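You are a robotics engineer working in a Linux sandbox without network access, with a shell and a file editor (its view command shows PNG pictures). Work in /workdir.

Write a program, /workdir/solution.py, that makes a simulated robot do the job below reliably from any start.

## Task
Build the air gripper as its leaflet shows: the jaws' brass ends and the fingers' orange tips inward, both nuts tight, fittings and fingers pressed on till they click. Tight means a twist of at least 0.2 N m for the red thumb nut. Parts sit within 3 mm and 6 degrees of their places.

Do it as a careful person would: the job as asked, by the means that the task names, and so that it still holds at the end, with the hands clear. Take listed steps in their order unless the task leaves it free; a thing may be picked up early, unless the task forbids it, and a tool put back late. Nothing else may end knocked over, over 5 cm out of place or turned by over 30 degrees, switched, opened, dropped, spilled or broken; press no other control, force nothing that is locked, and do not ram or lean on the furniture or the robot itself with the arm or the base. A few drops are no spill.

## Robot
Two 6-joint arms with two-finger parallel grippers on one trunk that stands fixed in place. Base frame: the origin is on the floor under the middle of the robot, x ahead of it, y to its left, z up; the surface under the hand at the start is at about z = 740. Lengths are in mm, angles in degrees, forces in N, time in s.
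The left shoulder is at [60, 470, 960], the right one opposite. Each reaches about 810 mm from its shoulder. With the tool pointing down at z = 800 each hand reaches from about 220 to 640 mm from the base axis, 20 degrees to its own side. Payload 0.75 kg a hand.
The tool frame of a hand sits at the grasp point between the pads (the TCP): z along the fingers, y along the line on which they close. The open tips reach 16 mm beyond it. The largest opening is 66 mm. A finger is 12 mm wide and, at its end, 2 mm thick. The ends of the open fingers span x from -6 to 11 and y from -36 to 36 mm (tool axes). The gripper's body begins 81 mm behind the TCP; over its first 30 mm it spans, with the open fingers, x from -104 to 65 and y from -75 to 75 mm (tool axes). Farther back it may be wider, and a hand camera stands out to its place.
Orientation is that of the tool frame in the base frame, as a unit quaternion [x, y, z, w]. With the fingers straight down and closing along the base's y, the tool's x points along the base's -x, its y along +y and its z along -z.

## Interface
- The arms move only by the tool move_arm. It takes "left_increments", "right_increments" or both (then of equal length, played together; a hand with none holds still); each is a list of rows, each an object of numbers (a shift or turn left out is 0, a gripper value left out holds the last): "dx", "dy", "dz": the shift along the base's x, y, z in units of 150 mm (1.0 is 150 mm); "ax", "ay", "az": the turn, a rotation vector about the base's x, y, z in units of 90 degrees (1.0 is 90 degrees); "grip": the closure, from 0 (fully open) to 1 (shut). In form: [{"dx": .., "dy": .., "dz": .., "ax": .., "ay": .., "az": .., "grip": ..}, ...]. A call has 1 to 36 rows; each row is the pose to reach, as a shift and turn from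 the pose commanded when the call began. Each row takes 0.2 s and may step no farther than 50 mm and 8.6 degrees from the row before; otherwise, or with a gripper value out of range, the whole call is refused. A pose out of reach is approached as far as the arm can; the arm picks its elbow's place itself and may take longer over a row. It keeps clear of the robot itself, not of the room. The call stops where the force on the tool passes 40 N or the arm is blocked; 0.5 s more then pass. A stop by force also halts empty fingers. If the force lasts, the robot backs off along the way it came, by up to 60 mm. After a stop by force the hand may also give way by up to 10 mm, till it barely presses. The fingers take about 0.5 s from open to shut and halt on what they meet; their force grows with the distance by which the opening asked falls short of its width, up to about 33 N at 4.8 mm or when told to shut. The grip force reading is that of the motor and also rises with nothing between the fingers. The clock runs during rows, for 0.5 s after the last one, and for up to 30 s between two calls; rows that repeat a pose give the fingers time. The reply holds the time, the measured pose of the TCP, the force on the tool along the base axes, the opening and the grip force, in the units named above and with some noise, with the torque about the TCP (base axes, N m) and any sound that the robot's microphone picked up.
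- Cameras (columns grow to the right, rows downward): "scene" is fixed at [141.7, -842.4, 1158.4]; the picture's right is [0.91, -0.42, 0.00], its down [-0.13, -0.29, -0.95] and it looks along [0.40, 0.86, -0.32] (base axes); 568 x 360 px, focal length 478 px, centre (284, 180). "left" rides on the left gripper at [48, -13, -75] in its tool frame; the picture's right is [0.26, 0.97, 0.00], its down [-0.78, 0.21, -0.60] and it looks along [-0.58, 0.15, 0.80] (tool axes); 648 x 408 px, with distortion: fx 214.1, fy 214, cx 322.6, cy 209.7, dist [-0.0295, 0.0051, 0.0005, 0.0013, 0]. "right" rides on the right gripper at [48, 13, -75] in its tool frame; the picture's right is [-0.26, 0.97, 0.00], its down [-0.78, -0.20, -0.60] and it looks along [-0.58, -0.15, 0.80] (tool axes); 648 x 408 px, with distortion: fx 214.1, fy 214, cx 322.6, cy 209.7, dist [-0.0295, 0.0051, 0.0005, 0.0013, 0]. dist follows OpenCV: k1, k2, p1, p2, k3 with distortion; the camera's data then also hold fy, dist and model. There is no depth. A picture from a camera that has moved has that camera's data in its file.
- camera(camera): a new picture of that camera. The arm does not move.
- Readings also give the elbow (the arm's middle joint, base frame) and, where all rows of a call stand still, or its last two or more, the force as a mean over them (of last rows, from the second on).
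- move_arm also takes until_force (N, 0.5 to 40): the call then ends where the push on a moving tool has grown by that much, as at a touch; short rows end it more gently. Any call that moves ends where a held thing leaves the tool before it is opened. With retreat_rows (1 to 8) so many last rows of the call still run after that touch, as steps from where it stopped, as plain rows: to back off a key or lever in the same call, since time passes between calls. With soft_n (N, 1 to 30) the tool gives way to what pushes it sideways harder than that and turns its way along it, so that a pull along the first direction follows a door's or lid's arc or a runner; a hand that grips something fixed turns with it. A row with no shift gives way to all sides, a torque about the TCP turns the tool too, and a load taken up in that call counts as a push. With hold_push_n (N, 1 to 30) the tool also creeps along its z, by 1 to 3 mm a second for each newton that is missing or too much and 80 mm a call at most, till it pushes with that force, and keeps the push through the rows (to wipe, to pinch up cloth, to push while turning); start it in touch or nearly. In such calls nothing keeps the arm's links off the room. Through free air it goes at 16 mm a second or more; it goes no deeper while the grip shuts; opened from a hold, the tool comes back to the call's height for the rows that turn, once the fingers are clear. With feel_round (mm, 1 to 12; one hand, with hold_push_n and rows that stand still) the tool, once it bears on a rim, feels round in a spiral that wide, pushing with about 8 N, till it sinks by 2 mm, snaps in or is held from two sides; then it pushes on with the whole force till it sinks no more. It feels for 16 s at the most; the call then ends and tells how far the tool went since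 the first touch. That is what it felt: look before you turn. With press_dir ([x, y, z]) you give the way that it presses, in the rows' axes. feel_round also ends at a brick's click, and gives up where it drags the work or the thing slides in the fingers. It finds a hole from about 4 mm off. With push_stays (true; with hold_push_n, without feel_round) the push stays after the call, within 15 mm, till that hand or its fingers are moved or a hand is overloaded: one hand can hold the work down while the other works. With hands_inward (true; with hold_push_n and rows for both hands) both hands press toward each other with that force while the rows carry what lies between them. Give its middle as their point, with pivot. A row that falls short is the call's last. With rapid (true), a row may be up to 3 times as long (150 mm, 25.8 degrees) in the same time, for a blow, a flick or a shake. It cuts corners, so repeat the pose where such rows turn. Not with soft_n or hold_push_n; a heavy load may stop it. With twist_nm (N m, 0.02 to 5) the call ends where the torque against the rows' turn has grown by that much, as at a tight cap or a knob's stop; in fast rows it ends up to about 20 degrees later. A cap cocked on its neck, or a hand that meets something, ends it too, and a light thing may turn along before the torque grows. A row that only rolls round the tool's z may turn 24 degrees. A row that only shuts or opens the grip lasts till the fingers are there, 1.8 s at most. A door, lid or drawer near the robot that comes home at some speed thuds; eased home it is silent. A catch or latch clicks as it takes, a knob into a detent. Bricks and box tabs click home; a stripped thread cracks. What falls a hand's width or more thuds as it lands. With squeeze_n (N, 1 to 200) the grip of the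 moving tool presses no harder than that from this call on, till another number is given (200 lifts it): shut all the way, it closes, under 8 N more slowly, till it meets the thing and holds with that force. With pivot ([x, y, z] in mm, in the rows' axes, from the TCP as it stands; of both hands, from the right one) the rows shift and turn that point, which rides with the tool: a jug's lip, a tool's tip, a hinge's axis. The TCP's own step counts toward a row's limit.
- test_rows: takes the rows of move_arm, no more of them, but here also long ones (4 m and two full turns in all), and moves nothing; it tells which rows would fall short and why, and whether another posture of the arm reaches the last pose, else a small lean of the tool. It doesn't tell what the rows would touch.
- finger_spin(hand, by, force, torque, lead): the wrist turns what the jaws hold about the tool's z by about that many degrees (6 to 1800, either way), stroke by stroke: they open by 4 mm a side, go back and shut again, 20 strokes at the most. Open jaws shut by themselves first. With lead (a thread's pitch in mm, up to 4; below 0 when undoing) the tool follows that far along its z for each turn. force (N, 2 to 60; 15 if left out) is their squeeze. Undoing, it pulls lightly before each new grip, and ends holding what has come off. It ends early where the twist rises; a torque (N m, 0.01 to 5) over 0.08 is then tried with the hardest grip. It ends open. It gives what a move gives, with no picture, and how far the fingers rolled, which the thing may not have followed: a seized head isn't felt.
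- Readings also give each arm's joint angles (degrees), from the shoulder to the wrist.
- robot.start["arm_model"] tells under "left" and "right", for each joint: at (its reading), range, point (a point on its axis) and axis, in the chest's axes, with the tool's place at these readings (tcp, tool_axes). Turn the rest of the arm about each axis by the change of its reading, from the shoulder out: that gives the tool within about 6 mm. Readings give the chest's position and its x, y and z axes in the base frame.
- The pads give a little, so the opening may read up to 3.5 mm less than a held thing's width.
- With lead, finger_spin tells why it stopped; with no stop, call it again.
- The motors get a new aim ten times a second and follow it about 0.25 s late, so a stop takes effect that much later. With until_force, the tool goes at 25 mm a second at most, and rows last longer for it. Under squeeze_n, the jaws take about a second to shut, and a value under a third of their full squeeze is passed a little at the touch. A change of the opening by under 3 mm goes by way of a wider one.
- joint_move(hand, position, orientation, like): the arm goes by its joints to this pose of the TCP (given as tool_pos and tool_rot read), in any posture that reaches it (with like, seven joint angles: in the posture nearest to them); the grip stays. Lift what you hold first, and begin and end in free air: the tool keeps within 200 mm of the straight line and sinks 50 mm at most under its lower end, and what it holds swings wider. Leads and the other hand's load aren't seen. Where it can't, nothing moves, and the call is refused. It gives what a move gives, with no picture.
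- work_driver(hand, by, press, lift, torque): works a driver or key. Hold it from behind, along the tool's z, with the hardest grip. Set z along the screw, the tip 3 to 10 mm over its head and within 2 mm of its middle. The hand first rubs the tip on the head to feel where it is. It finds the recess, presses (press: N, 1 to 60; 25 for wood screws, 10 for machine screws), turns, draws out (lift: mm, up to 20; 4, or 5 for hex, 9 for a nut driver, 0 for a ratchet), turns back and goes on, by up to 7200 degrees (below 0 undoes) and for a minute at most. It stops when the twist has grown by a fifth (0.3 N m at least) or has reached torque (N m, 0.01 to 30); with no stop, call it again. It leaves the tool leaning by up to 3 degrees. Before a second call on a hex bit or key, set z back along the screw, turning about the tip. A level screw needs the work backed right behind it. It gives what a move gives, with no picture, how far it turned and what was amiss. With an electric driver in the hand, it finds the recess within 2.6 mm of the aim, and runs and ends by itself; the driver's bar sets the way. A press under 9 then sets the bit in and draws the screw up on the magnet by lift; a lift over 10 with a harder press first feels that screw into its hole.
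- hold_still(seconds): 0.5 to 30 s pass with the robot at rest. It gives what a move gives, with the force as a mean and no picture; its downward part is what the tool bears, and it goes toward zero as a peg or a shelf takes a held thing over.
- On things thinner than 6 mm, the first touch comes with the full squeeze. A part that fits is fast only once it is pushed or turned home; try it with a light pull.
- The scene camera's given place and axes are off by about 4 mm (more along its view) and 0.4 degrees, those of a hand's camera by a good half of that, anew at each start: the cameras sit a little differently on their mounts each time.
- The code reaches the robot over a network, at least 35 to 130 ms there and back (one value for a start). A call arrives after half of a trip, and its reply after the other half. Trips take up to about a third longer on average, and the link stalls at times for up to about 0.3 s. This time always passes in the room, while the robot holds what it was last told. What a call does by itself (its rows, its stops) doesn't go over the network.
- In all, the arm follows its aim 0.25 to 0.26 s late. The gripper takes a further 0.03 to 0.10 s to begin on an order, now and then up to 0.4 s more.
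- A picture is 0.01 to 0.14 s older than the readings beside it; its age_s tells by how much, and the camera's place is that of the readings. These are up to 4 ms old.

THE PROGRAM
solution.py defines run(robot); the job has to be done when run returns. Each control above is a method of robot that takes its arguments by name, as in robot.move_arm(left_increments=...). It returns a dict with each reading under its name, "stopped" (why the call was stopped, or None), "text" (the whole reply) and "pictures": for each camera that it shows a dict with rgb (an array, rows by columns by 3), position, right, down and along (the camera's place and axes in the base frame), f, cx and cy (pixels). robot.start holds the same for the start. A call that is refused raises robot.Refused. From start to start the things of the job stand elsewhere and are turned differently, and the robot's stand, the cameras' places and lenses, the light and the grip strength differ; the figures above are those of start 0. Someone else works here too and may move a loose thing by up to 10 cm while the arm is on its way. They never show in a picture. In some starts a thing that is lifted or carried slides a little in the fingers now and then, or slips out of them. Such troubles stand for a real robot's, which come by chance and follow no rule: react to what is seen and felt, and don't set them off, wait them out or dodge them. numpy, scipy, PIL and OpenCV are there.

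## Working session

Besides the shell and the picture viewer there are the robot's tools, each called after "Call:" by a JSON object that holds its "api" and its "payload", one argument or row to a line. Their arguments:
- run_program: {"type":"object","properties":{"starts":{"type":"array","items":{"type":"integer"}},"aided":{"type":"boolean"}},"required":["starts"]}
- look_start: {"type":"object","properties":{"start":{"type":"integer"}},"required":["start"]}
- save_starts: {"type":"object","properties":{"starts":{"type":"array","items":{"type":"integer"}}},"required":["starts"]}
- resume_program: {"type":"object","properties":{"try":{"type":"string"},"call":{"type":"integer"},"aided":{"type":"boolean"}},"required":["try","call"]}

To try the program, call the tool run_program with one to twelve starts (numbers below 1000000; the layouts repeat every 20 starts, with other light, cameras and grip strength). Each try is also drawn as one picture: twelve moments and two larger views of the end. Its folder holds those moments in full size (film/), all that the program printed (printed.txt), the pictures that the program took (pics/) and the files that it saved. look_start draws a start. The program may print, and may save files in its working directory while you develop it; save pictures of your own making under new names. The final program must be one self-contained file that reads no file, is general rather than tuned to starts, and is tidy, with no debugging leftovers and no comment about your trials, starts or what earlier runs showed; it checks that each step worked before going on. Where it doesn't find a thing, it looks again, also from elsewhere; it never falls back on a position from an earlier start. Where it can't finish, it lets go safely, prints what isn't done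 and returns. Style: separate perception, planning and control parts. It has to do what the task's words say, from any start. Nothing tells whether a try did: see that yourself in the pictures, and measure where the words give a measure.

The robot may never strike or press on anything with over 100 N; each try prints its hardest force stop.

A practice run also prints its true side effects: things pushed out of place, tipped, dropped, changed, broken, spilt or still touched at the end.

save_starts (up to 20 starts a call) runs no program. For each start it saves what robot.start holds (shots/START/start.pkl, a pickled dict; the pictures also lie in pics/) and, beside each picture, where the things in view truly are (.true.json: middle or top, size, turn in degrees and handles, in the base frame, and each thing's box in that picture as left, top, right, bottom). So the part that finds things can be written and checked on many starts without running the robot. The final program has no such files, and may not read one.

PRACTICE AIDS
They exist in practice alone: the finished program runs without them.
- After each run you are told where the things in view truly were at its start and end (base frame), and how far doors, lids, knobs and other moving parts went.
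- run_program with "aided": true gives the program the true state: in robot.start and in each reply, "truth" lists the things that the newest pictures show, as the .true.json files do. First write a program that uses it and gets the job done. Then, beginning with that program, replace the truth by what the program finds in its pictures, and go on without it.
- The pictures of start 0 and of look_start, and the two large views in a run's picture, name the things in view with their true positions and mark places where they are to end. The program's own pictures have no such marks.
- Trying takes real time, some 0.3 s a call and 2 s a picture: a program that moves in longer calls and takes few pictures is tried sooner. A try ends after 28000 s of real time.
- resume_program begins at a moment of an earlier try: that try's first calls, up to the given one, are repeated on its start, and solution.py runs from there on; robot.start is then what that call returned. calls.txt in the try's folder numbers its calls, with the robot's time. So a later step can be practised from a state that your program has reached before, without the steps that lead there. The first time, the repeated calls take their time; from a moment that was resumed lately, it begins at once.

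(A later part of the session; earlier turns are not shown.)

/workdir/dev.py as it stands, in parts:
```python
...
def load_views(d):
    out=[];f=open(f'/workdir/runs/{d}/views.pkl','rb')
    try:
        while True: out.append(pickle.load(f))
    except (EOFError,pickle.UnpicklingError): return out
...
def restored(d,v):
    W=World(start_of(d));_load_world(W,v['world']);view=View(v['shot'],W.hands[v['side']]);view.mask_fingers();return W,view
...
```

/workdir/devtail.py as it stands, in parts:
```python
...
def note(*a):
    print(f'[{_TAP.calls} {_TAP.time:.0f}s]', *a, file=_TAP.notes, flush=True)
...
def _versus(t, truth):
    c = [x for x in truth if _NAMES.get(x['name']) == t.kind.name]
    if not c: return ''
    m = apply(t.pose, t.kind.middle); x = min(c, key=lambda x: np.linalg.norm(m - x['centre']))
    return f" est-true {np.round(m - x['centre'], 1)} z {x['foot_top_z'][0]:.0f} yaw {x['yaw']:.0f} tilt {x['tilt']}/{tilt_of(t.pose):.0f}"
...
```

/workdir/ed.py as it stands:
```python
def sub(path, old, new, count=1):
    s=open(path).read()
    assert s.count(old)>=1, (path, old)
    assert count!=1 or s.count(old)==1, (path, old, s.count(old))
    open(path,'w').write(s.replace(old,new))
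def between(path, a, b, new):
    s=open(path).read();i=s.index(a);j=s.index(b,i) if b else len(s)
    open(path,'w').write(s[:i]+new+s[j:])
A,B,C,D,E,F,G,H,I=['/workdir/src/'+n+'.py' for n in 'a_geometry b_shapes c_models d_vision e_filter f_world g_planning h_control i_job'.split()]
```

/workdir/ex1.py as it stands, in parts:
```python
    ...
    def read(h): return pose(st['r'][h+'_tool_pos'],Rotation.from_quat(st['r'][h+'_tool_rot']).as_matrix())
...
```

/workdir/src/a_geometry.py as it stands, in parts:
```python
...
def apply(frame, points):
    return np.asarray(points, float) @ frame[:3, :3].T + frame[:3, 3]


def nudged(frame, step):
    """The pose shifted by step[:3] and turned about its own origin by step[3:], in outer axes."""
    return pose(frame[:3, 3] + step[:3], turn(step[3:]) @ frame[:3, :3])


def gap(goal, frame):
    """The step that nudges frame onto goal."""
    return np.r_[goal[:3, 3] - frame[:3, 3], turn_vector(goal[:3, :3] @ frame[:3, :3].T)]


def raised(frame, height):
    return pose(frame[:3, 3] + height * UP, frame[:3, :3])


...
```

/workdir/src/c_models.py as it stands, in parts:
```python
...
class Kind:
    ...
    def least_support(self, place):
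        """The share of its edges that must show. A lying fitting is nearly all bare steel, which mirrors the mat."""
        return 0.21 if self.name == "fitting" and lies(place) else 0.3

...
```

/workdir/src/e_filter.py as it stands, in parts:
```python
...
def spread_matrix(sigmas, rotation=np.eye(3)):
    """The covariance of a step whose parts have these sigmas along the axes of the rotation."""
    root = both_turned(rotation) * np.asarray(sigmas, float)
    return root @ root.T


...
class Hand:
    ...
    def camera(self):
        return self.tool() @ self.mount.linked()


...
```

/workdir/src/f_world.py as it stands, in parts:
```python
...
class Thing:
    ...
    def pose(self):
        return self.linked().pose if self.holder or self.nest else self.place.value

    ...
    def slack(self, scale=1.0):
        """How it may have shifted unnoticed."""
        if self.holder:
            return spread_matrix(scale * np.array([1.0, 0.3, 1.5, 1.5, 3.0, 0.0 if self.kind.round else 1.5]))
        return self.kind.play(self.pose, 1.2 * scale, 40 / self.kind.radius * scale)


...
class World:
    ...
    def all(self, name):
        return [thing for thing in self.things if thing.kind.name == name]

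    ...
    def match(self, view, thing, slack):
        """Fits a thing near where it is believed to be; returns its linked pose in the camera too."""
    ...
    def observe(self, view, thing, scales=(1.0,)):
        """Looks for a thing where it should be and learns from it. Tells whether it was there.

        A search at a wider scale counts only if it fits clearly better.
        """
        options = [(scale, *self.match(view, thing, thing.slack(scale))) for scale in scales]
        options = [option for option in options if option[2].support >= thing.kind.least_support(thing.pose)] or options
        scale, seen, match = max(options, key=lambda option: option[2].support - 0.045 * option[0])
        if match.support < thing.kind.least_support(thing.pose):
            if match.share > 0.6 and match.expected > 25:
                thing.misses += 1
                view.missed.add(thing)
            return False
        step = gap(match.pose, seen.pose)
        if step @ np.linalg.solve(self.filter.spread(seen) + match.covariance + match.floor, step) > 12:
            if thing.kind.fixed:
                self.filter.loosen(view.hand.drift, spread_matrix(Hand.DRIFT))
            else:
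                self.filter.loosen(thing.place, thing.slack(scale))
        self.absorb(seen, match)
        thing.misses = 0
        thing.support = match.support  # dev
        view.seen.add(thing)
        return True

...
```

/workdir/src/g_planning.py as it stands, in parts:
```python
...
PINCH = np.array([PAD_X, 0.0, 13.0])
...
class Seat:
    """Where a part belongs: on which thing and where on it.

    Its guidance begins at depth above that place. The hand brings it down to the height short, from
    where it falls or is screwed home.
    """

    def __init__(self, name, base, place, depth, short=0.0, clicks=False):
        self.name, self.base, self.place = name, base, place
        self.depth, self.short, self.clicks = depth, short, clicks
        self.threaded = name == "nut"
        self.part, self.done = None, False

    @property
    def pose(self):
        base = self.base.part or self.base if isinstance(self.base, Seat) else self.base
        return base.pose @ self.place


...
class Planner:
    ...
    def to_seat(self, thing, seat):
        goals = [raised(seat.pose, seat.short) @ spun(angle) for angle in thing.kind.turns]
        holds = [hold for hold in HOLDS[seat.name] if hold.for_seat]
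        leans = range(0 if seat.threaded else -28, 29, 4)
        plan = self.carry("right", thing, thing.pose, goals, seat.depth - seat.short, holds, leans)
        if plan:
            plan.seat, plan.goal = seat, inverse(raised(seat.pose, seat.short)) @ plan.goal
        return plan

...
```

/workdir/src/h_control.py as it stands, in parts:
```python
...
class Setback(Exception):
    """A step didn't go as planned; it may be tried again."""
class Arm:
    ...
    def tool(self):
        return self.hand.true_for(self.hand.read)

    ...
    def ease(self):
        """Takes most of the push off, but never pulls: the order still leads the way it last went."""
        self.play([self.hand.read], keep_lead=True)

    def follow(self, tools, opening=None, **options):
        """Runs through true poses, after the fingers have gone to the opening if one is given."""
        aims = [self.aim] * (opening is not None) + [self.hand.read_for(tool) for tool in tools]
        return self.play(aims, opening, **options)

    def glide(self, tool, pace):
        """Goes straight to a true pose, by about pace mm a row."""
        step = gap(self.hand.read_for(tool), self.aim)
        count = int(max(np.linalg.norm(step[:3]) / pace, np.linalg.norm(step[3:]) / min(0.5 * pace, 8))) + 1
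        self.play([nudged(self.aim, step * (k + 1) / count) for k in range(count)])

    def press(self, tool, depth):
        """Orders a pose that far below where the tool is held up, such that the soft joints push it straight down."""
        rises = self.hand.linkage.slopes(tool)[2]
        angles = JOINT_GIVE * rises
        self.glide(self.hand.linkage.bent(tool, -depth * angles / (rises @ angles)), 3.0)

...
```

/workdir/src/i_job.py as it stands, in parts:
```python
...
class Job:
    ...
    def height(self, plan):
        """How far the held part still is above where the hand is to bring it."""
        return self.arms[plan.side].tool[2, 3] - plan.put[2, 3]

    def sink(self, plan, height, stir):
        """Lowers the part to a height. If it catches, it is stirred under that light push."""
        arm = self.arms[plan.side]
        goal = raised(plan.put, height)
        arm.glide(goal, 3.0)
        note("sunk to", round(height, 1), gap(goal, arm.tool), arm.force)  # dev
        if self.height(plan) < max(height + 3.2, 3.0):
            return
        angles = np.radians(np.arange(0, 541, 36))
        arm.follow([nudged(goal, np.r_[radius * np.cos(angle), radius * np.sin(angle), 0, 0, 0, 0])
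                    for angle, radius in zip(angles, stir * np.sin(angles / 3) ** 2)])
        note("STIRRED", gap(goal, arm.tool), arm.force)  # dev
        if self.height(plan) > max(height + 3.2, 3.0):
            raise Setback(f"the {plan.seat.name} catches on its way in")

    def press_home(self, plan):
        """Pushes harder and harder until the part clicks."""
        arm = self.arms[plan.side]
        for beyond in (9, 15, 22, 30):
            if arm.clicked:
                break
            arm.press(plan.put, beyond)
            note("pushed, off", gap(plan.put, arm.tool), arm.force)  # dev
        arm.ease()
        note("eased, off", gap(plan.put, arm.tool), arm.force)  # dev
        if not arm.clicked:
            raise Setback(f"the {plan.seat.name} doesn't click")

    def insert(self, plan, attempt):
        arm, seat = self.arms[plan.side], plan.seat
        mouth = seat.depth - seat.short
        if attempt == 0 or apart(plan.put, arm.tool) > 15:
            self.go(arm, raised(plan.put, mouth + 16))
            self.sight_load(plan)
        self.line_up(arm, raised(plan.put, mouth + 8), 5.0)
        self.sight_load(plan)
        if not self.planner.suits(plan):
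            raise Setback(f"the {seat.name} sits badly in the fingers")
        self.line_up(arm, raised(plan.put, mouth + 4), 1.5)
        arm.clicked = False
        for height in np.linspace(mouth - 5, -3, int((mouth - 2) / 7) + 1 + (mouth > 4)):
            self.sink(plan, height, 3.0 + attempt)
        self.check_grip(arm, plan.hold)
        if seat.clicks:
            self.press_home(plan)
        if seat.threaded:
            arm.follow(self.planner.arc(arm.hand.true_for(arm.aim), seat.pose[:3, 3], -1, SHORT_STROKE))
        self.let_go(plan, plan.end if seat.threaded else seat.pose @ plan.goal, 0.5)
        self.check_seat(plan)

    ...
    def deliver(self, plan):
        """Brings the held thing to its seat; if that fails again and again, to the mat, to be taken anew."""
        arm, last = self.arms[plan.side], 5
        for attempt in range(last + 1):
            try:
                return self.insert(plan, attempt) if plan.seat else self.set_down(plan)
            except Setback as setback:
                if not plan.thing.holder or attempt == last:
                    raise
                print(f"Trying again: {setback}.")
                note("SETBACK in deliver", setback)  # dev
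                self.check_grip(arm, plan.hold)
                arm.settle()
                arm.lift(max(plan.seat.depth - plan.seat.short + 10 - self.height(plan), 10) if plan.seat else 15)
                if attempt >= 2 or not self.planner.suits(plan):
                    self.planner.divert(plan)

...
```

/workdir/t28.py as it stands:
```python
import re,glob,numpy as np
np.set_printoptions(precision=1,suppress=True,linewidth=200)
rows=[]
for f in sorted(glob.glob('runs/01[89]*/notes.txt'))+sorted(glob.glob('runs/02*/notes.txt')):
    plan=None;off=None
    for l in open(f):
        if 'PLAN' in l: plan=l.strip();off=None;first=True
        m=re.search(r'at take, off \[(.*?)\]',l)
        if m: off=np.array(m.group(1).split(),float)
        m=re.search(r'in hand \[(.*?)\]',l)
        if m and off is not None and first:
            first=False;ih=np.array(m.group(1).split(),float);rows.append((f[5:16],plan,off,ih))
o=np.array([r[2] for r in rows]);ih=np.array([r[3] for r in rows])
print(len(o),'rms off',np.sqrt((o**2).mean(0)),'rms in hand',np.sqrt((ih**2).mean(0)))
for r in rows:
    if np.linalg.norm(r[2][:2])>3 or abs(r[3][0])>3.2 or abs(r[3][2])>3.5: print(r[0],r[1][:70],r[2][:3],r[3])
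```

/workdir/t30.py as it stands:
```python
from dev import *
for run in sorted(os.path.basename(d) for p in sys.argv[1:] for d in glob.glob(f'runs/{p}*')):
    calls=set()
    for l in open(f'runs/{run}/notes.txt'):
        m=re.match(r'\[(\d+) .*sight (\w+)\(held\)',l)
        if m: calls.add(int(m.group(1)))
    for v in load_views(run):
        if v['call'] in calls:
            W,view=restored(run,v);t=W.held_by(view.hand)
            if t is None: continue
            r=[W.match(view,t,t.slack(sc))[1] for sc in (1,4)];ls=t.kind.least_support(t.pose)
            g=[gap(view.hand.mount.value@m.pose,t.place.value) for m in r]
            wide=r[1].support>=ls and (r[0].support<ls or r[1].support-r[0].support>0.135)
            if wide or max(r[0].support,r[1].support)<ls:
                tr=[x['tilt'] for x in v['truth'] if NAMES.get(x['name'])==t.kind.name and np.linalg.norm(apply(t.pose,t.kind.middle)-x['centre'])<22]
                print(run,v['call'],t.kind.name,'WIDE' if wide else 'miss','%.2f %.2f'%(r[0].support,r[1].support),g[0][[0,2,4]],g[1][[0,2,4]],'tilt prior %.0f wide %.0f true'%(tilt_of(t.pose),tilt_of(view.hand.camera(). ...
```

```bash
cd /workdir && cat > /tmp/e1.py <<'E'
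import sys; sys.path.insert(0,'/workdir')
from ed import *
sub(F,'''            return spread_matrix(scale * np.array([1.0, 0.3, 1.5, 1.5, 3.0, 0.0 if self.kind.round else 1.5]))
''','''            return spread_matrix((scale, 0.3 * scale, 1.5 * scale, 1.5, 3.0, 0.0 if self.kind.round else 1.5))
''')
E
python3 /tmp/e1.py; (timeout 560 python3 t30.py 018 019 > /tmp/a.txt &  timeout 560 python3 t30.py 020 > /tmp/b.txt; wait); cat /tmp/a.txt /tmp/b.txt; awk -F'[][ ]' '$2>=64 && $2<=76' runs/018_start33/notes.txt | grep -v " look " | cut -c1-130
```

```text
019_start47 285 jaw miss 0.27 0.27 [-0.5  0.6 -1.8] [-0.6  0.9 -1.8] tilt prior 3 wide 4 true [3]
019_start47 299 jaw miss 0.25 0.25 [ 0.1 -0.1  0.7] [ 0.5 -1.2  0.1] tilt prior 0 wide 1 true [1]
020_start202 139 piston WIDE 0.46 0.60 [-2.3 -1.1 -1.6] [-0.4 -2.7 -0.3] tilt prior 0 wide 1 true []
020_start206 222 jaw WIDE 0.29 0.31 [-0.5 -0.8 -0.6] [-5.9 -1.8  1. ] tilt prior 0 wide 1 true []
020_start206 224 jaw miss 0.20 0.17 [ 0.1  0.3 -0.5] [ 1.6 -3.6  0.8] tilt prior 2 wide 1 true []
020_start206 226 jaw miss 0.27 0.29 [ 0.2  0.2 -0. ] [-0.3  1.5  0.8] tilt prior 0 wide 1 true []
020_start206 233 jaw miss 0.29 0.29 [ 0.6 -0.3  1.1] [ 0.9 -1.2  0.6] tilt prior 0 wide 1 true []
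020_start206 241 jaw miss 0.28 0.29 [0.1 0.5 0.8] [-0.1  1.2  1.4] tilt prior 1 wide 2 true []
020_start206 259 jaw miss 0.25 0.25 [-0.9 -0.1 -1.1] [-1.3  1.1 -0.8] tilt prior 0 wide 1 true []
020_start207 236 jaw miss 0.16 0.16 [-0.1  1.8  1.7] [-1.3  4.1  1.1] tilt prior 2 wide 1 true []
[64 127s] lined up [-1.4  0.6 -1.4 -0.1  0.  -0.3]
[65 127s]    sight fitting(held) 0.46  est-true [-3.7  5.4  2.2] z 788 yaw 46 tilt 7/2
[65 127s] in hand [ 5.3  0.7 -3.7 -0.4  5.5 -0. ]
[66 129s] lined up [ 2.6  0.3  1.9 -0.  -0.2  0.2]
[67 130s] lined up [ 2.1 -0.1  1.1  0.3 -0.5 -0.4]
[68 131s] lined up [ 1.9 -0.4  0.1  0.3 -0.5  0.2]
[69 132s] sunk to 6.0 [-4.4 -2.3 -6.7 -0.7  1.1 -0. ] [ 0.8  2.  11.3]
[70 136s] STIRRED [-2.5 -1.4 -1.1 -0.4  0.6 -0.1] [ 7.7  8.7 -1.8]
[71 137s] sunk to 1.5 [-2.1 -1.1 -3.1 -0.5  0.7 -0.2] [-0.7  1.5  7.7]
[72 138s] sunk to -3.0 [-2.3 -1.4 -6.6 -0.6  0.8 -0.1] [-7.2 -4.2 13. ]
[73 142s] STIRRED [-1.9 -1.1 -6.1 -0.7  0.7 -0.1] [-9.8 -8.1  0.3]
[73 142s] SETBACK in deliver the fitting catches on its way in
[75 144s] lined up [-1.8 -0.3 -1.1 -0.3  0.3  0.1]
[76 144s]    sight fitting(held) 0.51  est-true [0.3 6.2 0.3] z 787 yaw 49 tilt 10/7
[76 144s] in hand [ 6.   0.3 -2.5 -0.4 12.3  0. ]
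```

```bash
cd /workdir && cp old/src_019/f_world.py src/f_world.py && cat > t32.py <<'E'
exec(open('/workdir/dev.py').read())
for run in sorted(os.path.basename(d) for p in sys.argv[1:] for d in glob.glob(f'runs/{p}*')):
    calls={}
    for l in open(f'runs/{run}/notes.txt'):
        m=re.match(r'\[(\d+) .*sight (\w+) ',l)
        if m: calls[int(m.group(1))]=m.group(2)
    for v in load_views(run):
        if v['call'] in calls:
            W,view=restored(run,v);p=apply(view.hand.tool().pose,PINCH)
            c=[t for t in W.all(calls[v['call']]) if t.known]
            if not c: continue
            t=min(c,key=lambda t:np.linalg.norm(t.pose[:2,3]-p[:2]))
            r=[W.match(view,t,t.slack(sc))[1] for sc in (1,4)];ls=t.kind.least_support(t.pose)
            g=[gap(view.hand.camera().pose@m.pose,t.pose) for m in r]
            wide=r[1].support>=ls and (r[0].support<ls or r[1].support-r[0].support>0.135)
            if wide or r[0].support<ls+0.03:
                print(run,v['call'],t.kind.name,'WIDE' if wide else 'miss' if r[0].support<ls else 'weak','%.2f %.2f (%.2f)'%(r[0].support,r[1].support,ls),g[0][[0,1,2,5]],g[1][[0,1,2,5]],_versus(t,v['truth']),flush=True)
E
(timeout 560 python3 t32.py 018 019 > /tmp/a.txt &  timeout 560 python3 t32.py 020 > /tmp/b.txt; wait); cat /tmp/a.txt /tmp/b.txt
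```

```text
019_start44 156 jaw miss 0.00 0.01 (0.30) [-0.  -0.1 -0.  -0. ] [ 7.2 -9.3  0.   3. ]  est-true [-7.  53.9  0.2] z 740 yaw -112 tilt 0/0
019_start47 290 jaw weak 0.32 0.32 (0.30) [ 0.4 -0.1 -0.1 -0.7] [ 0.4 -0.1 -0.1 -0.8]  est-true [ 6.2 -2.   0.3] z 740 yaw 149 tilt 0/0
019_start55 163 piston miss 0.00 0.00 (0.30) [ 0. -0.  0.  0.] [ 0.3 -0.8 -0.   0. ]  est-true [ 27.4 -48.6   0.4] z 740 yaw 74 tilt 0/0
```

```bash
cd /workdir && cat > /tmp/e1.py <<'E'
import sys; sys.path.insert(0,'/workdir')
from ed import *
sub(F,'''        options = [option for option in options if option[2].support >= thing.kind.least_support(thing.pose)] or options
        scale, seen, match = max(options, key=lambda option: option[2].support - 0.045 * option[0])
''','''        scale, seen, match = max(options, key=lambda option: option[2].support - 0.05 * option[0])
''')
s=open(I).read()
a=s.index('    def sink(self');b=s.index('    def press_home')
s=s[:a]+'''    def sink(self, plan, height, stir):
        """Lowers the part to a height. If it catches it is stirred, and if it binds when well in, pressed lightly."""
        arm = self.arms[plan.side]
        goal, enough = raised(plan.put, height), max(height + 3.2, 4.0)
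        arm.glide(goal, 3.0)
        note("sunk to", round(height, 1), gap(goal, arm.tool), arm.force)  # dev
        if self.height(plan) > enough:
            angles = np.radians(np.arange(0, 541, 36))
            arm.follow([nudged(goal, np.r_[radius * np.cos(angle), radius * np.sin(angle), 0, 0, 0, 0])
                        for angle, radius in zip(angles, stir * np.sin(angles / 3) ** 2)])
            note("STIRRED", gap(goal, arm.tool), arm.force)  # dev
        if enough < self.height(plan) < plan.seat.mouth - 5:
            arm.press(goal, 7)
            arm.ease()
            note("PRESSED", gap(goal, arm.tool), arm.force)  # dev
        if self.height(plan) > enough:
            raise Setback(f"the {plan.seat.name} catches on its way in")

'''+s[b:]
s=s.replace('''        mouth = seat.depth - seat.short
''','')
s=s.replace('''raised(plan.put, mouth +''','''raised(plan.put, seat.mouth +''')
s=s.replace('''np.linspace(mouth - 5, -3, int((mouth - 2) / 7) + 1 + (mouth > 4))''','''np.linspace(seat.mouth - 5, -3, int((seat.mouth - 2) / 7) + 1 + (seat.mouth > 4))''')
s=s.replace('plan.seat.depth - plan.seat.short + 10','plan.seat.mouth + 10')
open(I,'w').write(s)
sub(G,'''    Its guidance begins at depth above that place. The hand brings it down to the height short, from
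    where it falls or is screwed home.
''','''    Its guidance begins at depth above that place. The hand brings it down to the height short, from
    where it falls or is screwed home. mouth is the height of the first over the second.
''')
sub(G,'''        self.depth, self.short, self.clicks = depth, short, clicks
''','''        self.mouth, self.short, self.clicks = depth - short, short, clicks
''')
sub(G,'goals, seat.depth - seat.short, holds','goals, seat.mouth, holds')
E
python3 /tmp/e1.py; grep -n "\.depth\|mouth" src/*.py; for r in runs/020*; do grep -A2 "heard: snap" $r/notes.txt | grep -E "pushed" | cut -c1-110; done; python3 t28.py | tail -8; grep -c "at take" runs/020*/notes.txt; grep -c "closed" runs/020*/notes.txt
```

```text
src/g_planning.py:191:    where it falls or is screwed home. mouth is the height of the first over the second.
src/g_planning.py:196:        self.mouth, self.short, self.clicks = depth - short, short, clicks
src/g_planning.py:312:        plan = self.carry("right", thing, thing.pose, goals, seat.mouth, holds, leans)
src/i_job.py:231:        if enough < self.height(plan) < plan.seat.mouth - 5:
src/i_job.py:254:            self.go(arm, raised(plan.put, seat.mouth + 16))
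src/i_job.py:256:        self.line_up(arm, raised(plan.put, seat.mouth + 8), 5.0)
src/i_job.py:260:        self.line_up(arm, raised(plan.put, seat.mouth + 4), 1.5)
src/i_job.py:262:        for height in np.linspace(seat.mouth - 5, -3, int((seat.mouth - 2) / 7) + 1 + (seat.mouth > 4)):
src/i_job.py:374:                arm.lift(max(plan.seat.mouth + 10 - self.height(plan), 10) if plan.seat else 15)
[548 1231s] pushed, off [ 0.8  0.3 -0.3  0.3  0.   0.2] [-3.6 -3.   6.2]
[85 169s] pushed, off [-0.9  0.   0.2 -0.5  0.2  0.1] [-3.1 -0.7  8.7]
[27 60s] pushed, off [-0.9 -0.2 -0.3 -0.4  0.2 -0.1] [2.3 2.2 4.9]
[37 81s] pushed, off [-0.6 -0.2 -0.3 -0.3  0.1 -0. ] [0.5 0.7 9.7]
[71 160s] pushed, off [-1.3  0.1  0.  -0.6  0.4  0.1] [5.4 5.  7.5]
020_start20 [45 94s] PLAN fitting left lean 5  yaw 132 (array([330., -50.]), 0) 6 [ 1.9 -0.9  0.9] [-3.3  0.  -1.5 -0.2 -0.5 -0. ]
020_start20 [23 58s] PLAN fitting right lean 8  yaw -116 seat 13 [-3.9 -3.1 -4.9] [ 6.7  0.1  4.7 -0.3  1.7  0. ]
020_start20 [44 90s] PLAN fitting right lean 24  yaw -131 seat 34 [0.8 1.8 1.4] [-3.8  0.  -1.4 -0.  -1.2  0. ]
020_start20 [215 463s] PLAN jaw right lean 4  yaw 180 seat 10 [-0.2  0.6  0.2] [ -7.4  -0.3   1.   -0.8 -10.7   0.7]
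020_start20 [227 402s] PLAN jaw right lean 25 * yaw -140 (array([ 401.5, -242.6]), [0.7 1.  2. ] [-3.6 -0.2 -0.7  8.1  1.1 17.7]
020_start20 [276 488s] PLAN nut right lean 16  yaw -129 seat 17 [-2.1 -2.6 -3.5] [ 4.7 -0.1  2.   0.2  0.2 -0. ]
020_start20 [10 27s] PLAN finger right lean 20  yaw -171 (array([ 384.9, -102.8]), [ 2.2  1.3 -0.3] [-3.3  0.4  1.1 -0.5  0.1 -0.2]
020_start20 [166 298s] PLAN piston right lean 4  yaw -120 seat 12 [0.2 3.  3.5] [-3.9  0.  -3.  -0.1 -1.1 -0. ]
runs/020_start201/notes.txt:23
runs/020_start202/notes.txt:19
runs/020_start206/notes.txt:22
runs/020_start207/notes.txt:25
runs/020_start208/notes.txt:20
runs/020_start209/notes.txt:26
runs/020_start210/notes.txt:19
runs/020_start213/notes.txt:19
runs/020_start201/notes.txt:20
runs/020_start202/notes.txt:16
runs/020_start206/notes.txt:21
runs/020_start207/notes.txt:21
runs/020_start208/notes.txt:19
runs/020_start209/notes.txt:21
runs/020_start210/notes.txt:17
runs/020_start213/notes.txt:18
```

```bash
cd /workdir && cat src/b_shapes.py src/c_models.py; sed -n 1,95p src/d_vision.py
```

```text
# ======================================================================================
# Perception: shapes
# ======================================================================================

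STUFFS = ("any", "mat", "grey", "black", "steel", "bright", "blue", "red", "orange", "gold", "dim")
EDGE_SPACING = 2.0


def rectangle(x0, x1, y0, y1):
    return np.array([(x0, y0), (x1, y0), (x1, y1), (x0, y1)], float)


def circle(radius, x=0.0, y=0.0, corners=24):
    angles = np.arange(corners) * 2 * np.pi / corners
    radius = radius * 2 / (1 + np.cos(np.pi / corners))
    return np.c_[x + radius * np.cos(angles), y + radius * np.sin(angles)]


def at_height(outline, z):
    return np.c_[outline, np.full(len(outline), float(z))]


class Shape:
    """A rigid thing made of convex solids and flat markings, with sample points on its edges.

    An edge sample has two faces, each with a normal, a direction into the face and a stuff.
    """

    def __init__(self):
        self.solids = []
        self.rows = []
        self.table = None

    def add_edge(self, start, end, first, second, smooth=False):
        """first and second are (normal, a point inside the face, stuff)."""
        length = np.linalg.norm(end - start)
        count = max(1, int(round(length / EDGE_SPACING)))
        tangent = (end - start) / length
        faces = []
        for normal, inside, stuff in (first, second):
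            inward = inside - start
            faces += [*normal, *unit(inward - (inward @ tangent) * tangent), STUFFS.index(stuff)]
        for k in range(count):
            point = start + (k + 0.5) / count * (end - start)
            self.rows.append([*point, *tangent, length / count, smooth, *faces])
        self.table = None

    def solid(self, lower, upper, side, top=None, edges=("upper", "side", "lower"), rounded=False):
        """The convex solid between two anticlockwise outlines in space. A rounded top shows only as an outline."""
        count = len(lower)
        caps = {"lower": (-UP, lower.mean(0), side), "upper": (UP, upper.mean(0), top or side)}
        walls = []
        for k in range(count):
            quad = np.array([lower[k], lower[(k + 1) % count], upper[(k + 1) % count], upper[k]])
            walls.append((unit(np.cross(quad[2] - quad[0], quad[3] - quad[1])), quad.mean(0), side))
        for k in range(count):
            for name, outline in (("lower", lower), ("upper", upper)):
                if name in edges:
                    self.add_edge(outline[k], outline[(k + 1) % count], caps[name], walls[k], rounded and name == "upper")
            if "side" in edges:
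                self.add_edge(lower[k], upper[k], walls[k - 1], walls[k], smooth=count > 8)
        planes = np.array([[*normal, normal @ point] for normal, point, _ in [*walls, *caps.values()]])
        self.solids.append((planes, np.r_[lower, upper]))
        return self

    def prism(self, outline, z0, z1, side, top=None, **options):
        return self.solid(at_height(outline, z0), at_height(outline, z1), side, top, **options)

    def mark(self, outline, z, inside, outside):
        """The rim of a hole or a patch on a face that looks up."""
        points = at_height(outline, z)
        middle = points.mean(0)
        for start, end in zip(points, np.roll(points, -1, 0)):
            self.add_edge(start, end, (UP, middle, inside), (UP, start + end - middle, outside))
        return self

    def include(self, other, place, edges=True):
        """Adds another shape at a pose; without edges it only hides what is behind it."""
        rotation = place[:3, :3]
        for planes, corners in other.solids:
            normals = planes[:, :3] @ rotation.T
            self.solids.append((np.c_[normals, planes[:, 3] + normals @ place[:3, 3]], apply(place, corners)))
        if edges:
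            rows = np.array(other.rows)
            for first in (0, 3, 8, 11, 15, 18):
                rows[:, first:first + 3] = rows[:, first:first + 3] @ rotation.T
            rows[:, :3] += place[:3, 3]
            self.rows += rows.tolist()
            self.table = None
        return self

    def corners(self):
        return np.concatenate([corners for _, corners in self.solids])

    def hides(self, points, eye):
        """Which of the points lie behind a solid when seen from the eye."""
        rays = eye - points
        starts = points + 0.25 * unit(rays)
        hidden = np.zeros(len(points), bool)
        for planes, _ in self.solids:
            outside = starts @ planes[:, :3].T - planes[:, 3] + 0.03
            slope = rays @ planes[:, :3].T
            with np.errstate(divide="ignore", invalid="ignore"):
                crossing = -outside / slope
            enter = np.where(slope < 0, crossing, 0).max(1).clip(0)
            leave = np.where(slope >= 0, crossing, 1).min(1)
            hidden |= enter < leave
        return hidden

    def facing(self, eye):
        """Edge samples that show from the eye: index, direction into the near face and the two stuffs.

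        The second stuff is negative where it is the background, which should differ from the first.
        """
        if self.table is None:
            self.table = np.array(self.rows)
        table = self.table
        rays = unit(eye - table[:, :3])
        first, second = (rays * table[:, 8:11]).sum(1), (rays * table[:, 15:18]).sum(1)
        smooth = table[:, 7] > 0
        shown = np.where(smooth, first * second < 0, np.maximum(first, second) > 0.08)
        index = np.flatnonzero(shown)
        index = index[~self.hides(table[index, :3], eye)]
        swap = (second > first)[index]
        near = np.where(swap[:, None], table[index, 15:22], table[index, 8:15])
        far = np.where(swap, table[index, 14], table[index, 21])
        outline = np.minimum(first, second)[index] < 0.08
        across = unit(np.cross(table[index, 3:6], rays[index]))
        inward = np.where(smooth[index, None], -table[index, 8:11] - table[index, 15:18], near[:, 3:6])
        sign = (across * inward).sum(1)
        stuff = near[:, 6].astype(int)
        return index, across * np.sign(sign)[:, None], stuff, np.where(outline, -stuff, far).astype(int)


# ======================================================================================
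# Perception: the robot's fingers and the things of the job
# ======================================================================================

OPEN_WIDTH = 66.0
TIP_Z = 16.0
PAD_X = 2.7
FINGER_BLADE = np.array([(7.9, 0, 16), (-1.8, 0, 16), (7.9, 2, 16), (-1.8, 2, 16), (-20.6, 5.2, -35.8),
                         (-20.6, 25, -35.8), (19.4, 27, -40.8), (20.5, 5, -43.5), (-20, 6, -64)])
FINGER_KNUCKLE = np.array([(x, y, z) for x, z in ((20, -41), (26, -46), (28.5, -53), (29, -67), (-20, -64))
                           for y in (5, 29)])


def both_fingers(points, width):
    """Points of one finger, given from its pad outward, on both fingers in the tool's frame."""
    return [(np.asarray(points, float) + (0, width / 2, 0)) * (1, side, 1) for side in (1, -1)]


def finger_outline(width):
    """The edges of the fingertips that stand out against the table."""
    shape = Shape()
    corners = [(7.2, 0, 16), (-1.8, 0, 16), (-20.6, 5.2, -35.8), (7.9, 2, 16), (19.4, 27, -40.8), (5, 6, -15)]
    for side, (front, back, heel, crest, knee, inside) in zip((1, -1), both_fingers(corners, width)):
        inward = np.array([0.0, -side, 0.0])
        for start, end, first, last, normal in ((front, back, 0.1, 0.9, inward), (back, heel, 0.04, 1.0, inward),
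                                                (crest, knee, 0.03, 0.6, unit((1, 0, 0.2)))):
            shape.add_edge(start + first * (end - start), start + last * (end - start),
                           (normal, inside, "black"), (-normal, inside, "black"))
    return shape


def turned_piece(shape, radius, z0, z1, side, top=None, top_radius=None, at=(0, 0), **options):
    """Adds a round solid, conical if it has another radius at its top."""
    lower, upper = circle(radius, *at), circle(top_radius or radius, *at)
    return shape.solid(at_height(lower, z0), at_height(upper, z1), side, top, **options)


# Places on the body. Its frame lies on the table under the bore, with y along the row of studs.
PORTS = [(-43.0, side * 25.0, 42.0) for side in (-1, 1)]
SENSOR_HOLES = [(0.0, side * 82.0, 46.0) for side in (-1, 1)]
STUD_Y, STUD_TOP = 54.0, 88.0
BLOCK_TOP = 58.0
GUIDE_HEIGHT, COVER_HEIGHT = 16.0, 5.0
BOARD_TOP, REST_TOP = 16.0, 12.0


def body_shape():
    shape = Shape().prism(rectangle(-59.7, 59.7, -84.7, 84.7), 0, 10, "steel", "bright", edges=("upper",))
    shape.prism(rectangle(-23.85, 23.85, -65.85, 65.85), 22, BLOCK_TOP, "black", "dim")
    shape.prism(rectangle(-55.7, -23.85, -43.85, 43.85), 22, 42, "black", "dim")
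    shape.mark(circle(14.9), BLOCK_TOP, "bright", "dim")
    for side, port, hole in zip((-1, 1), PORTS, SENSOR_HOLES):
        shape.prism(rectangle(-10.85, 10.85, *sorted((side * 65.85, side * 91.8))), 22, 46, "black", "dim")
        for x, y, z in (port, hole):
            shape.mark(circle(5.85, x, y), z, "bright", "dim")
        stud = (0, side * STUD_Y)
        turned_piece(shape, 3.9, BLOCK_TOP, STUD_TOP - 2, "steel", at=stud, edges=("side",))
        turned_piece(shape, 3.9, STUD_TOP - 2, STUD_TOP, "steel", "bright", 3.0, at=stud, edges=("upper",))
    return shape


def slotted_plate(height, slot, side, top, slot_inside):
    """The guide or the cover: the frame around the slot hides things, the slot doesn't."""
    shape = Shape().prism(rectangle(-24, 24, -66, 66), 0, height, side, top)
    shape.solids.clear()
    x, y = slot
    for bar in ((-24, -x, -66, 66), (x, 24, -66, 66), (-x, x, y, 66), (-x, x, -66, -y)):
        shape.prism(rectangle(*bar), 0, height, side, edges=())
    shape.mark(rectangle(-x, x, -y, y), height, slot_inside, top)
    for end in (-1, 1):
        shape.mark(circle(4.5, 0, end * STUD_Y), height, "any", top)
    return shape


def board_shape():
    return Shape().prism(rectangle(-89.9, 89.9, -79.9, 79.9), 0, BOARD_TOP, "steel", "grey", edges=("upper",))


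def leaflet_shape():
    """The lower part of the leaning card, with room at its sides. Its frame lies under the front edge."""
    lower, upper = rectangle(0, 3, -218, 218), rectangle(140, 143, -218, 218)
    shape = Shape().solid(at_height(lower, 0), at_height(upper, 200), "bright", edges=())
    left, right, rise = np.array([0, 210.0, 0]), np.array([0, -210.0, 0]), np.array([70.0, 0, 100])
    face = (unit((-1, 0, 0.7)), rise, "bright")
    shape.add_edge(left, right, face, (UP, -rise * (1, 0, 0), "mat"))
    for corner in (left, right):
        shape.add_edge(corner, corner + rise, face, (-face[0], rise, "bright"))
    return shape


def jaw_shape():
    """Its frame lies under the post, with y toward the brass end."""
    shape = Shape().prism(rectangle(-8, 8, -10.05, 9.9), 0, 11, "steel", "bright")
    shape.prism(rectangle(-7.85, 7.85, 9.9, 16), 0, 11, "gold")
    return shape.prism(rectangle(-5.9, 5.9, -5.9, 5.9), 11, 30.6, "steel", "bright", edges=("side", "upper"))


def finger_shape():
    """Its frame lies under the socket, with y toward the orange tip."""
    shape = Shape().prism(rectangle(-9.3, 9.3, -9.35, 9.35), 0, 51.6, "black")
    return shape.prism(rectangle(-9.5, 9.5, 9.35, 20.7), 36, 51.8, "orange")


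def nut_shape():
    shape = turned_piece(Shape(), 7.3, 0, 16.2, "red")
    return turned_piece(shape, 12.6, 16.2, 26.8, "red").mark(circle(4.4), 26.8, "any", "red")


def piston_shape():
    shape = turned_piece(Shape(), 12.7, 0, 7.8, "black", edges=())
    turned_piece(shape, 12.95, 7.8, 10.7, "bright", rounded=True)
    turned_piece(shape, 5.85, 10.7, 29.5, "gold", edges=("side", "lower"))
    return turned_piece(shape, 5.85, 29.5, 34.7, "gold", top_radius=3.45, edges=("side", "upper"))


def sensor_shape():
    shape = turned_piece(Shape(), 4.0, 0, 24.5, "steel", edges=("side", "lower"))
    return turned_piece(shape, 6.5, 24.5, 43.4, "gold")


def fitting_shape():
    shape = turned_piece(Shape(), 4.0, 0, 11, "steel", edges=("side", "lower"))
    turned_piece(shape, 6.8, 11, 28.5, "steel", edges=("side",))
    return turned_piece(shape, 7.05, 28.5, 31.8, "blue").mark(circle(3.0), 31.8, "any", "blue")


class Kind:
    """A sort of thing.

    keys are patches by which it is noticed: stuff, place on the thing and size. turns are the turns
    about its own z that leave it as it was; a round thing has all of them. falls are the tilts, about x
    and y, at which it can lie when it has fallen over.
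    """

    def __init__(self, name, shape, keys, turns=(0,), falls=(), fixed=False, levels=(0.0,)):
        self.name, self.shape, self.keys, self.fixed, self.levels = name, shape, keys, fixed, levels
        self.round = turns is None
        self.turns = tuple(range(-180, 180, 15)) if self.round else turns
        self.corners = shape.corners()
        low, high = self.corners.min(0), self.corners.max(0)
        self.middle, self.radius = (low + high) / 2, np.linalg.norm(high - low) / 2
        self.rests = [self.resting(turn((x, y, 0))) for x, y in ((0, 0), *falls)]

    def resting(self, rotation):
        """Its pose, so turned, on the level z = 0 with its middle over the origin."""
        return pose((*-(rotation @ self.middle)[:2], -(self.corners @ rotation[2]).min()), rotation)

    def least_support(self, place):
        """The share of its edges that must show. A lying fitting is nearly all bare steel, which mirrors the mat."""
        return 0.21 if self.name == "fitting" and lies(place) else 0.3

    def play(self, place, shift, swivel, axes=np.eye(3)):
        """The covariance of its pose where it rests; lying, it can also rock."""
        if lies(place):
            return spread_matrix((shift, shift, 1.0, 2.5, 2.5, swivel), axes)
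        return spread_matrix((shift, shift, 0.2, 0.05, 0.05, 0.0 if self.round else swivel), axes)


KINDS = {kind.name: kind for kind in (
    Kind("body", body_shape(), [("black", (0, 0, BLOCK_TOP), (48, 132))], fixed=True),
    Kind("board", board_shape(), [("grey", (0, 0, BOARD_TOP), (180, 160))], turns=(0, 180)),
    Kind("leaflet", leaflet_shape(), []),
    Kind("rest", Shape().prism(rectangle(-30, 30, -50, 50), 0, REST_TOP / 2, "steel", edges=()), []),
    Kind("guide", slotted_plate(GUIDE_HEIGHT, (8.47, 34.45), "steel", "grey", "steel"),
         [("grey", (0, 0, GUIDE_HEIGHT), (48, 132))], turns=(0, 180)),
    Kind("cover", slotted_plate(COVER_HEIGHT, (6.6, 32.0), "blue", "blue", "any"),
         [("blue", (0, 0, COVER_HEIGHT), (48, 132))], turns=(0, 180), levels=(REST_TOP, 0.0)),
    Kind("finger", finger_shape(), [("orange", (0, 15, 46), (14, 14))],
         falls=((0, 90), (0, -90), (90, 0), (-72.5, 0), (0, 180))),
    Kind("nut", nut_shape(), [("red", (0, 0, 22), (24, 24))], turns=None, falls=((0, 72), (0, 90), (0, 180))),
    Kind("sensor", sensor_shape(), [("gold", (0, 0, 36), (14, 14))], turns=None, falls=((0, 87), (0, 180))),
    Kind("fitting", fitting_shape(), [("blue", (0, 0, 31), (12, 12))], turns=None, falls=((0, 90), (0, 180))),
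    Kind("piston", piston_shape(), [("gold", (0, 0, 24), (14, 14))], turns=None, falls=((0, 111), (0, 90))),
    Kind("jaw", jaw_shape(), [("gold", (0, 13, 7), (10, 10)), ("grey", (0, 0, 28), (12, 12))],
         falls=((0, 93), (0, -93), (96, 0), (-90, 0), (-117, 0))),
)}
PAIRS = ("fitting", "sensor", "jaw", "nut", "finger")
NESTS = {"fitting": [(-60, 0, 5), (0, 0, 5)], "nut": [(-60, -55, 16), (0, -55, 16)],
         "sensor": [(-60, 55, 4), (0, 55, 4)], "piston": [(60, 0, 16)]}


# ======================================================================================
# Perception: pictures and fitting
# ======================================================================================

MAT_COLOUR = np.array([100.0, 130.0, 105.0])


def soft(value, threshold, width):
    """A soft step from 0 to 1 where the value passes the threshold."""
    return np.clip(0.5 + (value - threshold) / (2 * width), 0, 1)


def sample(image, pixels, interpolation=cv2.INTER_LINEAR):
    flat = np.ascontiguousarray(pixels, np.float32).reshape(-1, pixels.shape[-2], 2)
    values = cv2.remap(image, flat, None, interpolation, borderMode=cv2.BORDER_REPLICATE)
    return values.reshape(pixels.shape[:-1] + image.shape[2:])


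def told_pose(shot):
    return pose(shot["position"], Rotation.from_matrix(np.c_[shot["right"], shot["down"], shot["along"]]).as_matrix())


class Picture:
    """A picture with its lens, its colours balanced on the green mat and sorted into stuffs."""

    def __init__(self, shot):
        self.focal = np.array([shot["f"], shot.get("fy", shot["f"])], float)
        self.centre = np.array([shot["cx"], shot["cy"]], float) - 0.5
        self.distortion = np.array(shot.get("dist", np.zeros(5)), float)
        self.rgb = self.balanced(np.asarray(shot["rgb"], np.float32))
        self.size = np.array(self.rgb.shape[1::-1])
        self.free = np.ones(self.rgb.shape[:2], np.uint8)
        self.stuffs = self.sorted_colours()
        self.slopes = {}

    @staticmethod
    def balanced(rgb):
        logs = np.log(cv2.blur(rgb, (5, 5))[::3, ::3].reshape(-1, 3) + 4)
        colour = np.c_[logs[:, 0] - logs[:, 1], logs[:, 2] - logs[:, 1]]
        green = (colour.sum(1) < -0.24) & (np.abs(colour[:, 0] - colour[:, 1]) < 0.55) & (logs[:, 1] > 3.9)
        if green.sum() < 100:
            return rgb
        green &= np.abs(colour - np.median(colour[green], 0)).max(1) < 0.1
        return rgb * (MAT_COLOUR / (np.exp(np.median(logs[green], 0)) - 4)).astype(np.float32)

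    def sorted_colours(self):
        logs = np.log(cv2.GaussianBlur(self.rgb, (0, 0), 0.6) + 6)
        redness, warmth = logs[..., 0] - logs[..., 1], logs[..., 0] - logs[..., 2]
        light = logs.mean(2) - np.log(MAT_COLOUR + 6).mean()
        plain = soft(-np.abs(warmth), -0.5, 0.15) * soft(-redness, -0.35, 0.1)
        maps = {
            "any": np.ones_like(light),
            "mat": plain * soft(-redness, 0.13, 0.05),
            "grey": plain * soft(redness, -0.13, 0.05) * soft(light, -0.75, 0.2),
            "black": plain * soft(-light, 0.3, 0.2) * np.maximum(soft(redness, -0.17, 0.05), soft(-light, 0.9, 0.2)),
            "steel": plain,
            "bright": plain * soft(redness, -0.15, 0.06) * soft(light, -0.45, 0.25),
            "blue": soft(-warmth, 0.5, 0.15),
            "red": soft(redness, 0.6, 0.15) * soft(redness - 0.62 * warmth, 0.0, 0.1),
            "orange": soft(warmth, 0.8, 0.2) * soft(redness - 0.22 * warmth, 0, 0.08) * soft(0.6 * warmth - redness, 0, 0.1),
            "gold": soft(warmth, 0.55, 0.2) * soft(0.29 * warmth - redness, 0, 0.08),
            "dim": soft(-light, 0.1, 0.4),
        }
        return np.stack([maps[name] for name in STUFFS]).astype(np.float32)

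    def stuff(self, name):
        return self.stuffs[STUFFS.index(name)] * self.free

    def project(self, points):
        """Pixels of points in the camera's frame."""
        flat = points[..., :2] / np.maximum(points[..., 2:], 1.0)
        k1, k2, p1, p2, _ = self.distortion
        x, y = flat[..., 0], flat[..., 1]
        r2 = np.minimum(x * x + y * y, 5.0)
        grow = 1 + k1 * r2 + k2 * r2 * r2
        bent = np.stack([x * grow + 2 * p1 * x * y + p2 * (r2 + 2 * x * x),
                         y * grow + p1 * (r2 + 2 * y * y) + 2 * p2 * x * y], -1)
        return bent * self.focal + self.centre

    def pixel_slopes(self, points):
        """How the pixels move with the points, (n, 2, 3)."""
        base = self.project(points)
        return np.stack([(self.project(points + 0.01 * axis) - base) / 0.01 for axis in np.eye(3)], -1)

    def cover(self, hulls, margin):
        """Marks the convex hulls of point sets in the camera's frame as not to be looked at."""
        for points in hulls:
            hull = cv2.convexHull(np.round(self.project(points)).astype(np.int32))
            cv2.fillConvexPoly(self.free, hull, 0)
            cv2.polylines(self.free, [hull], True, 0, 2 * margin)

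    def is_free(self, pixels):
        inside = ((pixels > 3) & (pixels < self.size - 4)).all(-1)
```

```bash
cd /workdir && for r in runs/020*; do echo $r; grep -B3 -A2 "at take" $r/notes.txt | awk '/at take/{n++; buf=buf "\n" $0; next} /closed/{if (n>1) print pre buf "\n" $0; n=0; buf=""; pre=""; next} /lined up/{pre=$0}' | cut -c1-100; done | head -120
```

```text
runs/020_start201
[17 49s] lined up [-1.   1.1 -0.8 -0.1  0.1 -0.3]
[18 50s] at take, off [-2.5 -0.8 -5.5 -0.6  0.5 -0.1]
[19 51s] at take, off [ 2.8  1.7  4.7  0.5 -0.6  0. ]
[20 52s] closed 11.1 28.2 [ 2.8  1.8  4.7  0.6 -0.6  0.1]
[94 186s] lined up [-1.   1.   0.1 -0.2  0.2  0.2]
[95 188s] at take, off [-1.1 -2.5 -3.2 -0.6  0.5  0.2]
[96 189s] at take, off [ 2.3 -0.6  0.4  0.1 -0.4 -0.2]
[97 190s] closed 11.7 27.9 [ 1.9 -0.2  0.7  0.1 -0.4 -0.1]
[260 468s] lined up [ 0.4 -0.3 -0.8 -0.2  0.   0. ]
[261 470s] at take, off [-1.8  1.8  1.5  0.3  0.3 -0. ]
[262 470s] at take, off [ 0.5 -0.6 -0.2 -0.3 -0.3  0.2]
[263 472s] closed 24.9 27.9 [ 0.1 -1.  -1.5 -0.3 -0.3  0.2]
runs/020_start202
[27 68s] lined up [ 1.6  0.2  0.7  0.2  0.  -0. ]
[28 70s] at take, off [ 2.   1.9  3.   0.5 -0.5 -0. ]
[29 71s] at take, off [-3.9 -3.1 -4.9 -0.7  0.5  0. ]
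[30 72s] closed 12.5 33.1 [-4.5 -4.5 -6.6 -0.9  0.7  0.1]
[67 128s] lined up [ 0.2  3.2  5.2  0.9 -0.5  0. ]
[68 129s] at take, off [-2.9 -1.7 -3.6 -0.6  0.2  0.3]
[69 130s] at take, off [-1.4  1.5  0.6  0.   0.2  0. ]
[70 131s] closed 11.8 32.8 [ 0.4  0.8  0.6  0.2  0.4 -0.3]
[134 241s] lined up [ 0.2 -0.4  0.3  0.   0.1  0.2]
[135 243s] at take, off [ 0.6 -1.3 -2.8 -0.4  0.2  0.1]
[136 243s] at take, off [ 0.8  1.2  2.2  0.5 -0.1 -0.4]
[137 244s] closed 10.2 33.0 [-0.2  0.4  1.1  0.4  0.1 -0.4]
runs/020_start206
[492 1124s] lined up [ 0.6 -1.8  2.6  0.1 -0.1 -0.3]
[493 1126s] at take, off [ 0.8 -1.1 -3.  -0.4  0.3  0.1]
[494 1127s] at take, off [ 0.8  1.3  1.6  0.5 -0.2 -0.1]
[495 1129s] closed 29.7 33.3 [ 0.3  1.5  1.7  0.4 -0.2  0. ]
runs/020_start207
[71 151s] lined up [ 0.4  2.9  1.8  0.5 -0.  -0.2]
[72 152s] at take, off [-1.9 -3.5 -3.  -0.6  0.5  0.2]
[73 153s] at take, off [ 1.8  1.   1.9  0.  -0.2 -0.2]
[74 154s] closed 12.2 22.0 [ 2.4  2.   2.8  0.4 -0.4 -0.2]
[230 411s] lined up [ 2.1  2.6  4.6  0.3 -0.7  0.2]
[231 413s] at take, off [-2.7 -2.2 -5.  -0.3  0.9 -0.2]
[232 414s] at take, off [ 0.7  1.   2.   0.5 -0.1  0.3]
[233 415s] closed 11.1 22.4 [ 1.6  1.3  3.5  0.6 -0.4  0.3]
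[279 496s] lined up [-0.3  0.1  0.4 -0.2  0.2  0.3]
[280 497s] at take, off [ 1.2  1.8  2.3  0.4 -0.3  0.3]
[281 498s] at take, off [-2.1 -2.6 -3.5 -0.6  0.1  0. ]
[282 499s] closed 24.9 21.8 [-2.3 -2.8 -3.6 -0.9 -0.  -0. ]
[440 790s] lined up [-1.7  0.5  0.3 -0.1 -0.2  0.2]
[441 792s] at take, off [-1.1  0.6 -3.1 -0.2  0.1 -0.2]
[442 793s] at take, off [ 1.4  0.1  1.1  0.1 -0.1 -0. ]
[443 794s] closed 25.0 22.2 [1.2 0.  1.5 0.4 0.1 0.2]
runs/020_start208
[529 1093s] lined up [-1.  -0.2  0.2 -0.3 -0.   0.2]
[530 1094s] at take, off [ 2.6  0.4  2.7  0.2 -0.4  0.5]
[531 1095s] at take, off [-1.4 -2.  -2.1 -0.1  0.5 -0.6]
[532 1097s] closed 29.7 31.6 [-2.6 -1.8 -2.4 -0.6  0.6 -0.6]
runs/020_start209
[70 138s] lined up [-1.   0.7  1.  -0.1  0.3 -0.1]
[71 140s] at take, off [ 1.2 -1.4 -2.5 -0.2 -0.   0.2]
[72 141s] at take, off [ 0.5  0.7  1.1  0.3 -0.  -0.2]
[73 142s] closed 12.0 24.3 [-0.5  0.8  1.   0.3  0.2 -0.3]
[125 228s] lined up [ 0.4 -1.9  1.2 -0.5 -0.1  0. ]
[126 229s] at take, off [ 0.9  2.6 -2.2  0.5 -0.2  0. ]
[127 230s] at take, off [ 0.2 -2.3  2.7 -0.   0.1  0. ]
[128 231s] closed 11.9 24.3 [ 0.6 -1.9  3.  -0.2  0.2  0.1]
[170 308s] lined up [-1.1  3.   2.1  0.4  0.1 -0.3]
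[171 310s] at take, off [-0.3 -4.2 -2.4 -0.8  0.1  0.4]
[172 311s] at take, off [ 0.2  3.   3.5  0.4 -0.2 -0. ]
[173 312s] closed 10.8 24.0 [-0.1  4.   3.   0.8 -0.  -0. ]
[212 380s] lined up [ 0.3 -1.3 -1.1 -0.1  0.1 -0.3]
[213 382s] at take, off [ 2.9  1.9  3.1  0.1 -0.5  0. ]
[214 383s] at take, off [-1.9  0.4 -1.  -0.1  0.3  0.3]
[215 384s] closed 11.5 24.3 [-3.3 -0.  -1.8 -0.1  0.3  0.4]
[285 510s] lined up [-0.9  0.8 -0.4 -0.1 -0.3  0.1]
[286 512s] at take, off [ 0.5  0.9  3.3  0.3 -0.2 -0.2]
[287 513s] at take, off [-1.  -1.2 -0.1 -0.   0.4  0.1]
[288 514s] closed 24.9 24.8 [-1.3 -1.9 -1.  -0.   0.7  0.2]
runs/020_start210
[18 52s] lined up [-0.8 -1.7 -2.8 -0.   0.3 -0.1]
[19 54s] at take, off [ 1.9  1.3  2.5 -0.1  0.1 -0.3]
[20 55s] at take, off [ 0.6 -0.   1.4 -0.1 -0.5  0.2]
[21 56s] closed 29.6 33.3 [ 0.7 -0.3  1.5 -0.1 -0.6  0.2]
[314 632s] lined up [-1.5  1.2  0.2 -0.2  0.2  0.2]
[315 633s] at take, off [-1.7 -0.6 -3.  -0.3  0.4  0.2]
[316 634s] at take, off [-1.1  0.3  0.2  0.1  0.2 -0.1]
[317 635s] closed 24.9 32.7 [-0.1  1.   1.3  0.2 -0.  -0.1]
runs/020_start213
[131 280s] lined up [-0.3 -1.1  0.3 -0.3 -0.1 -0. ]
[132 282s] at take, off [2.5 2.1 0.6 0.2 0.  0. ]
[133 283s] at take, off [-0.7 -1.3  0.7 -0.3  0.2  0.3]
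[134 284s] closed 10.7 33.1 [-1.2 -1.5  0.1 -0.2  0.3  0.4]
```

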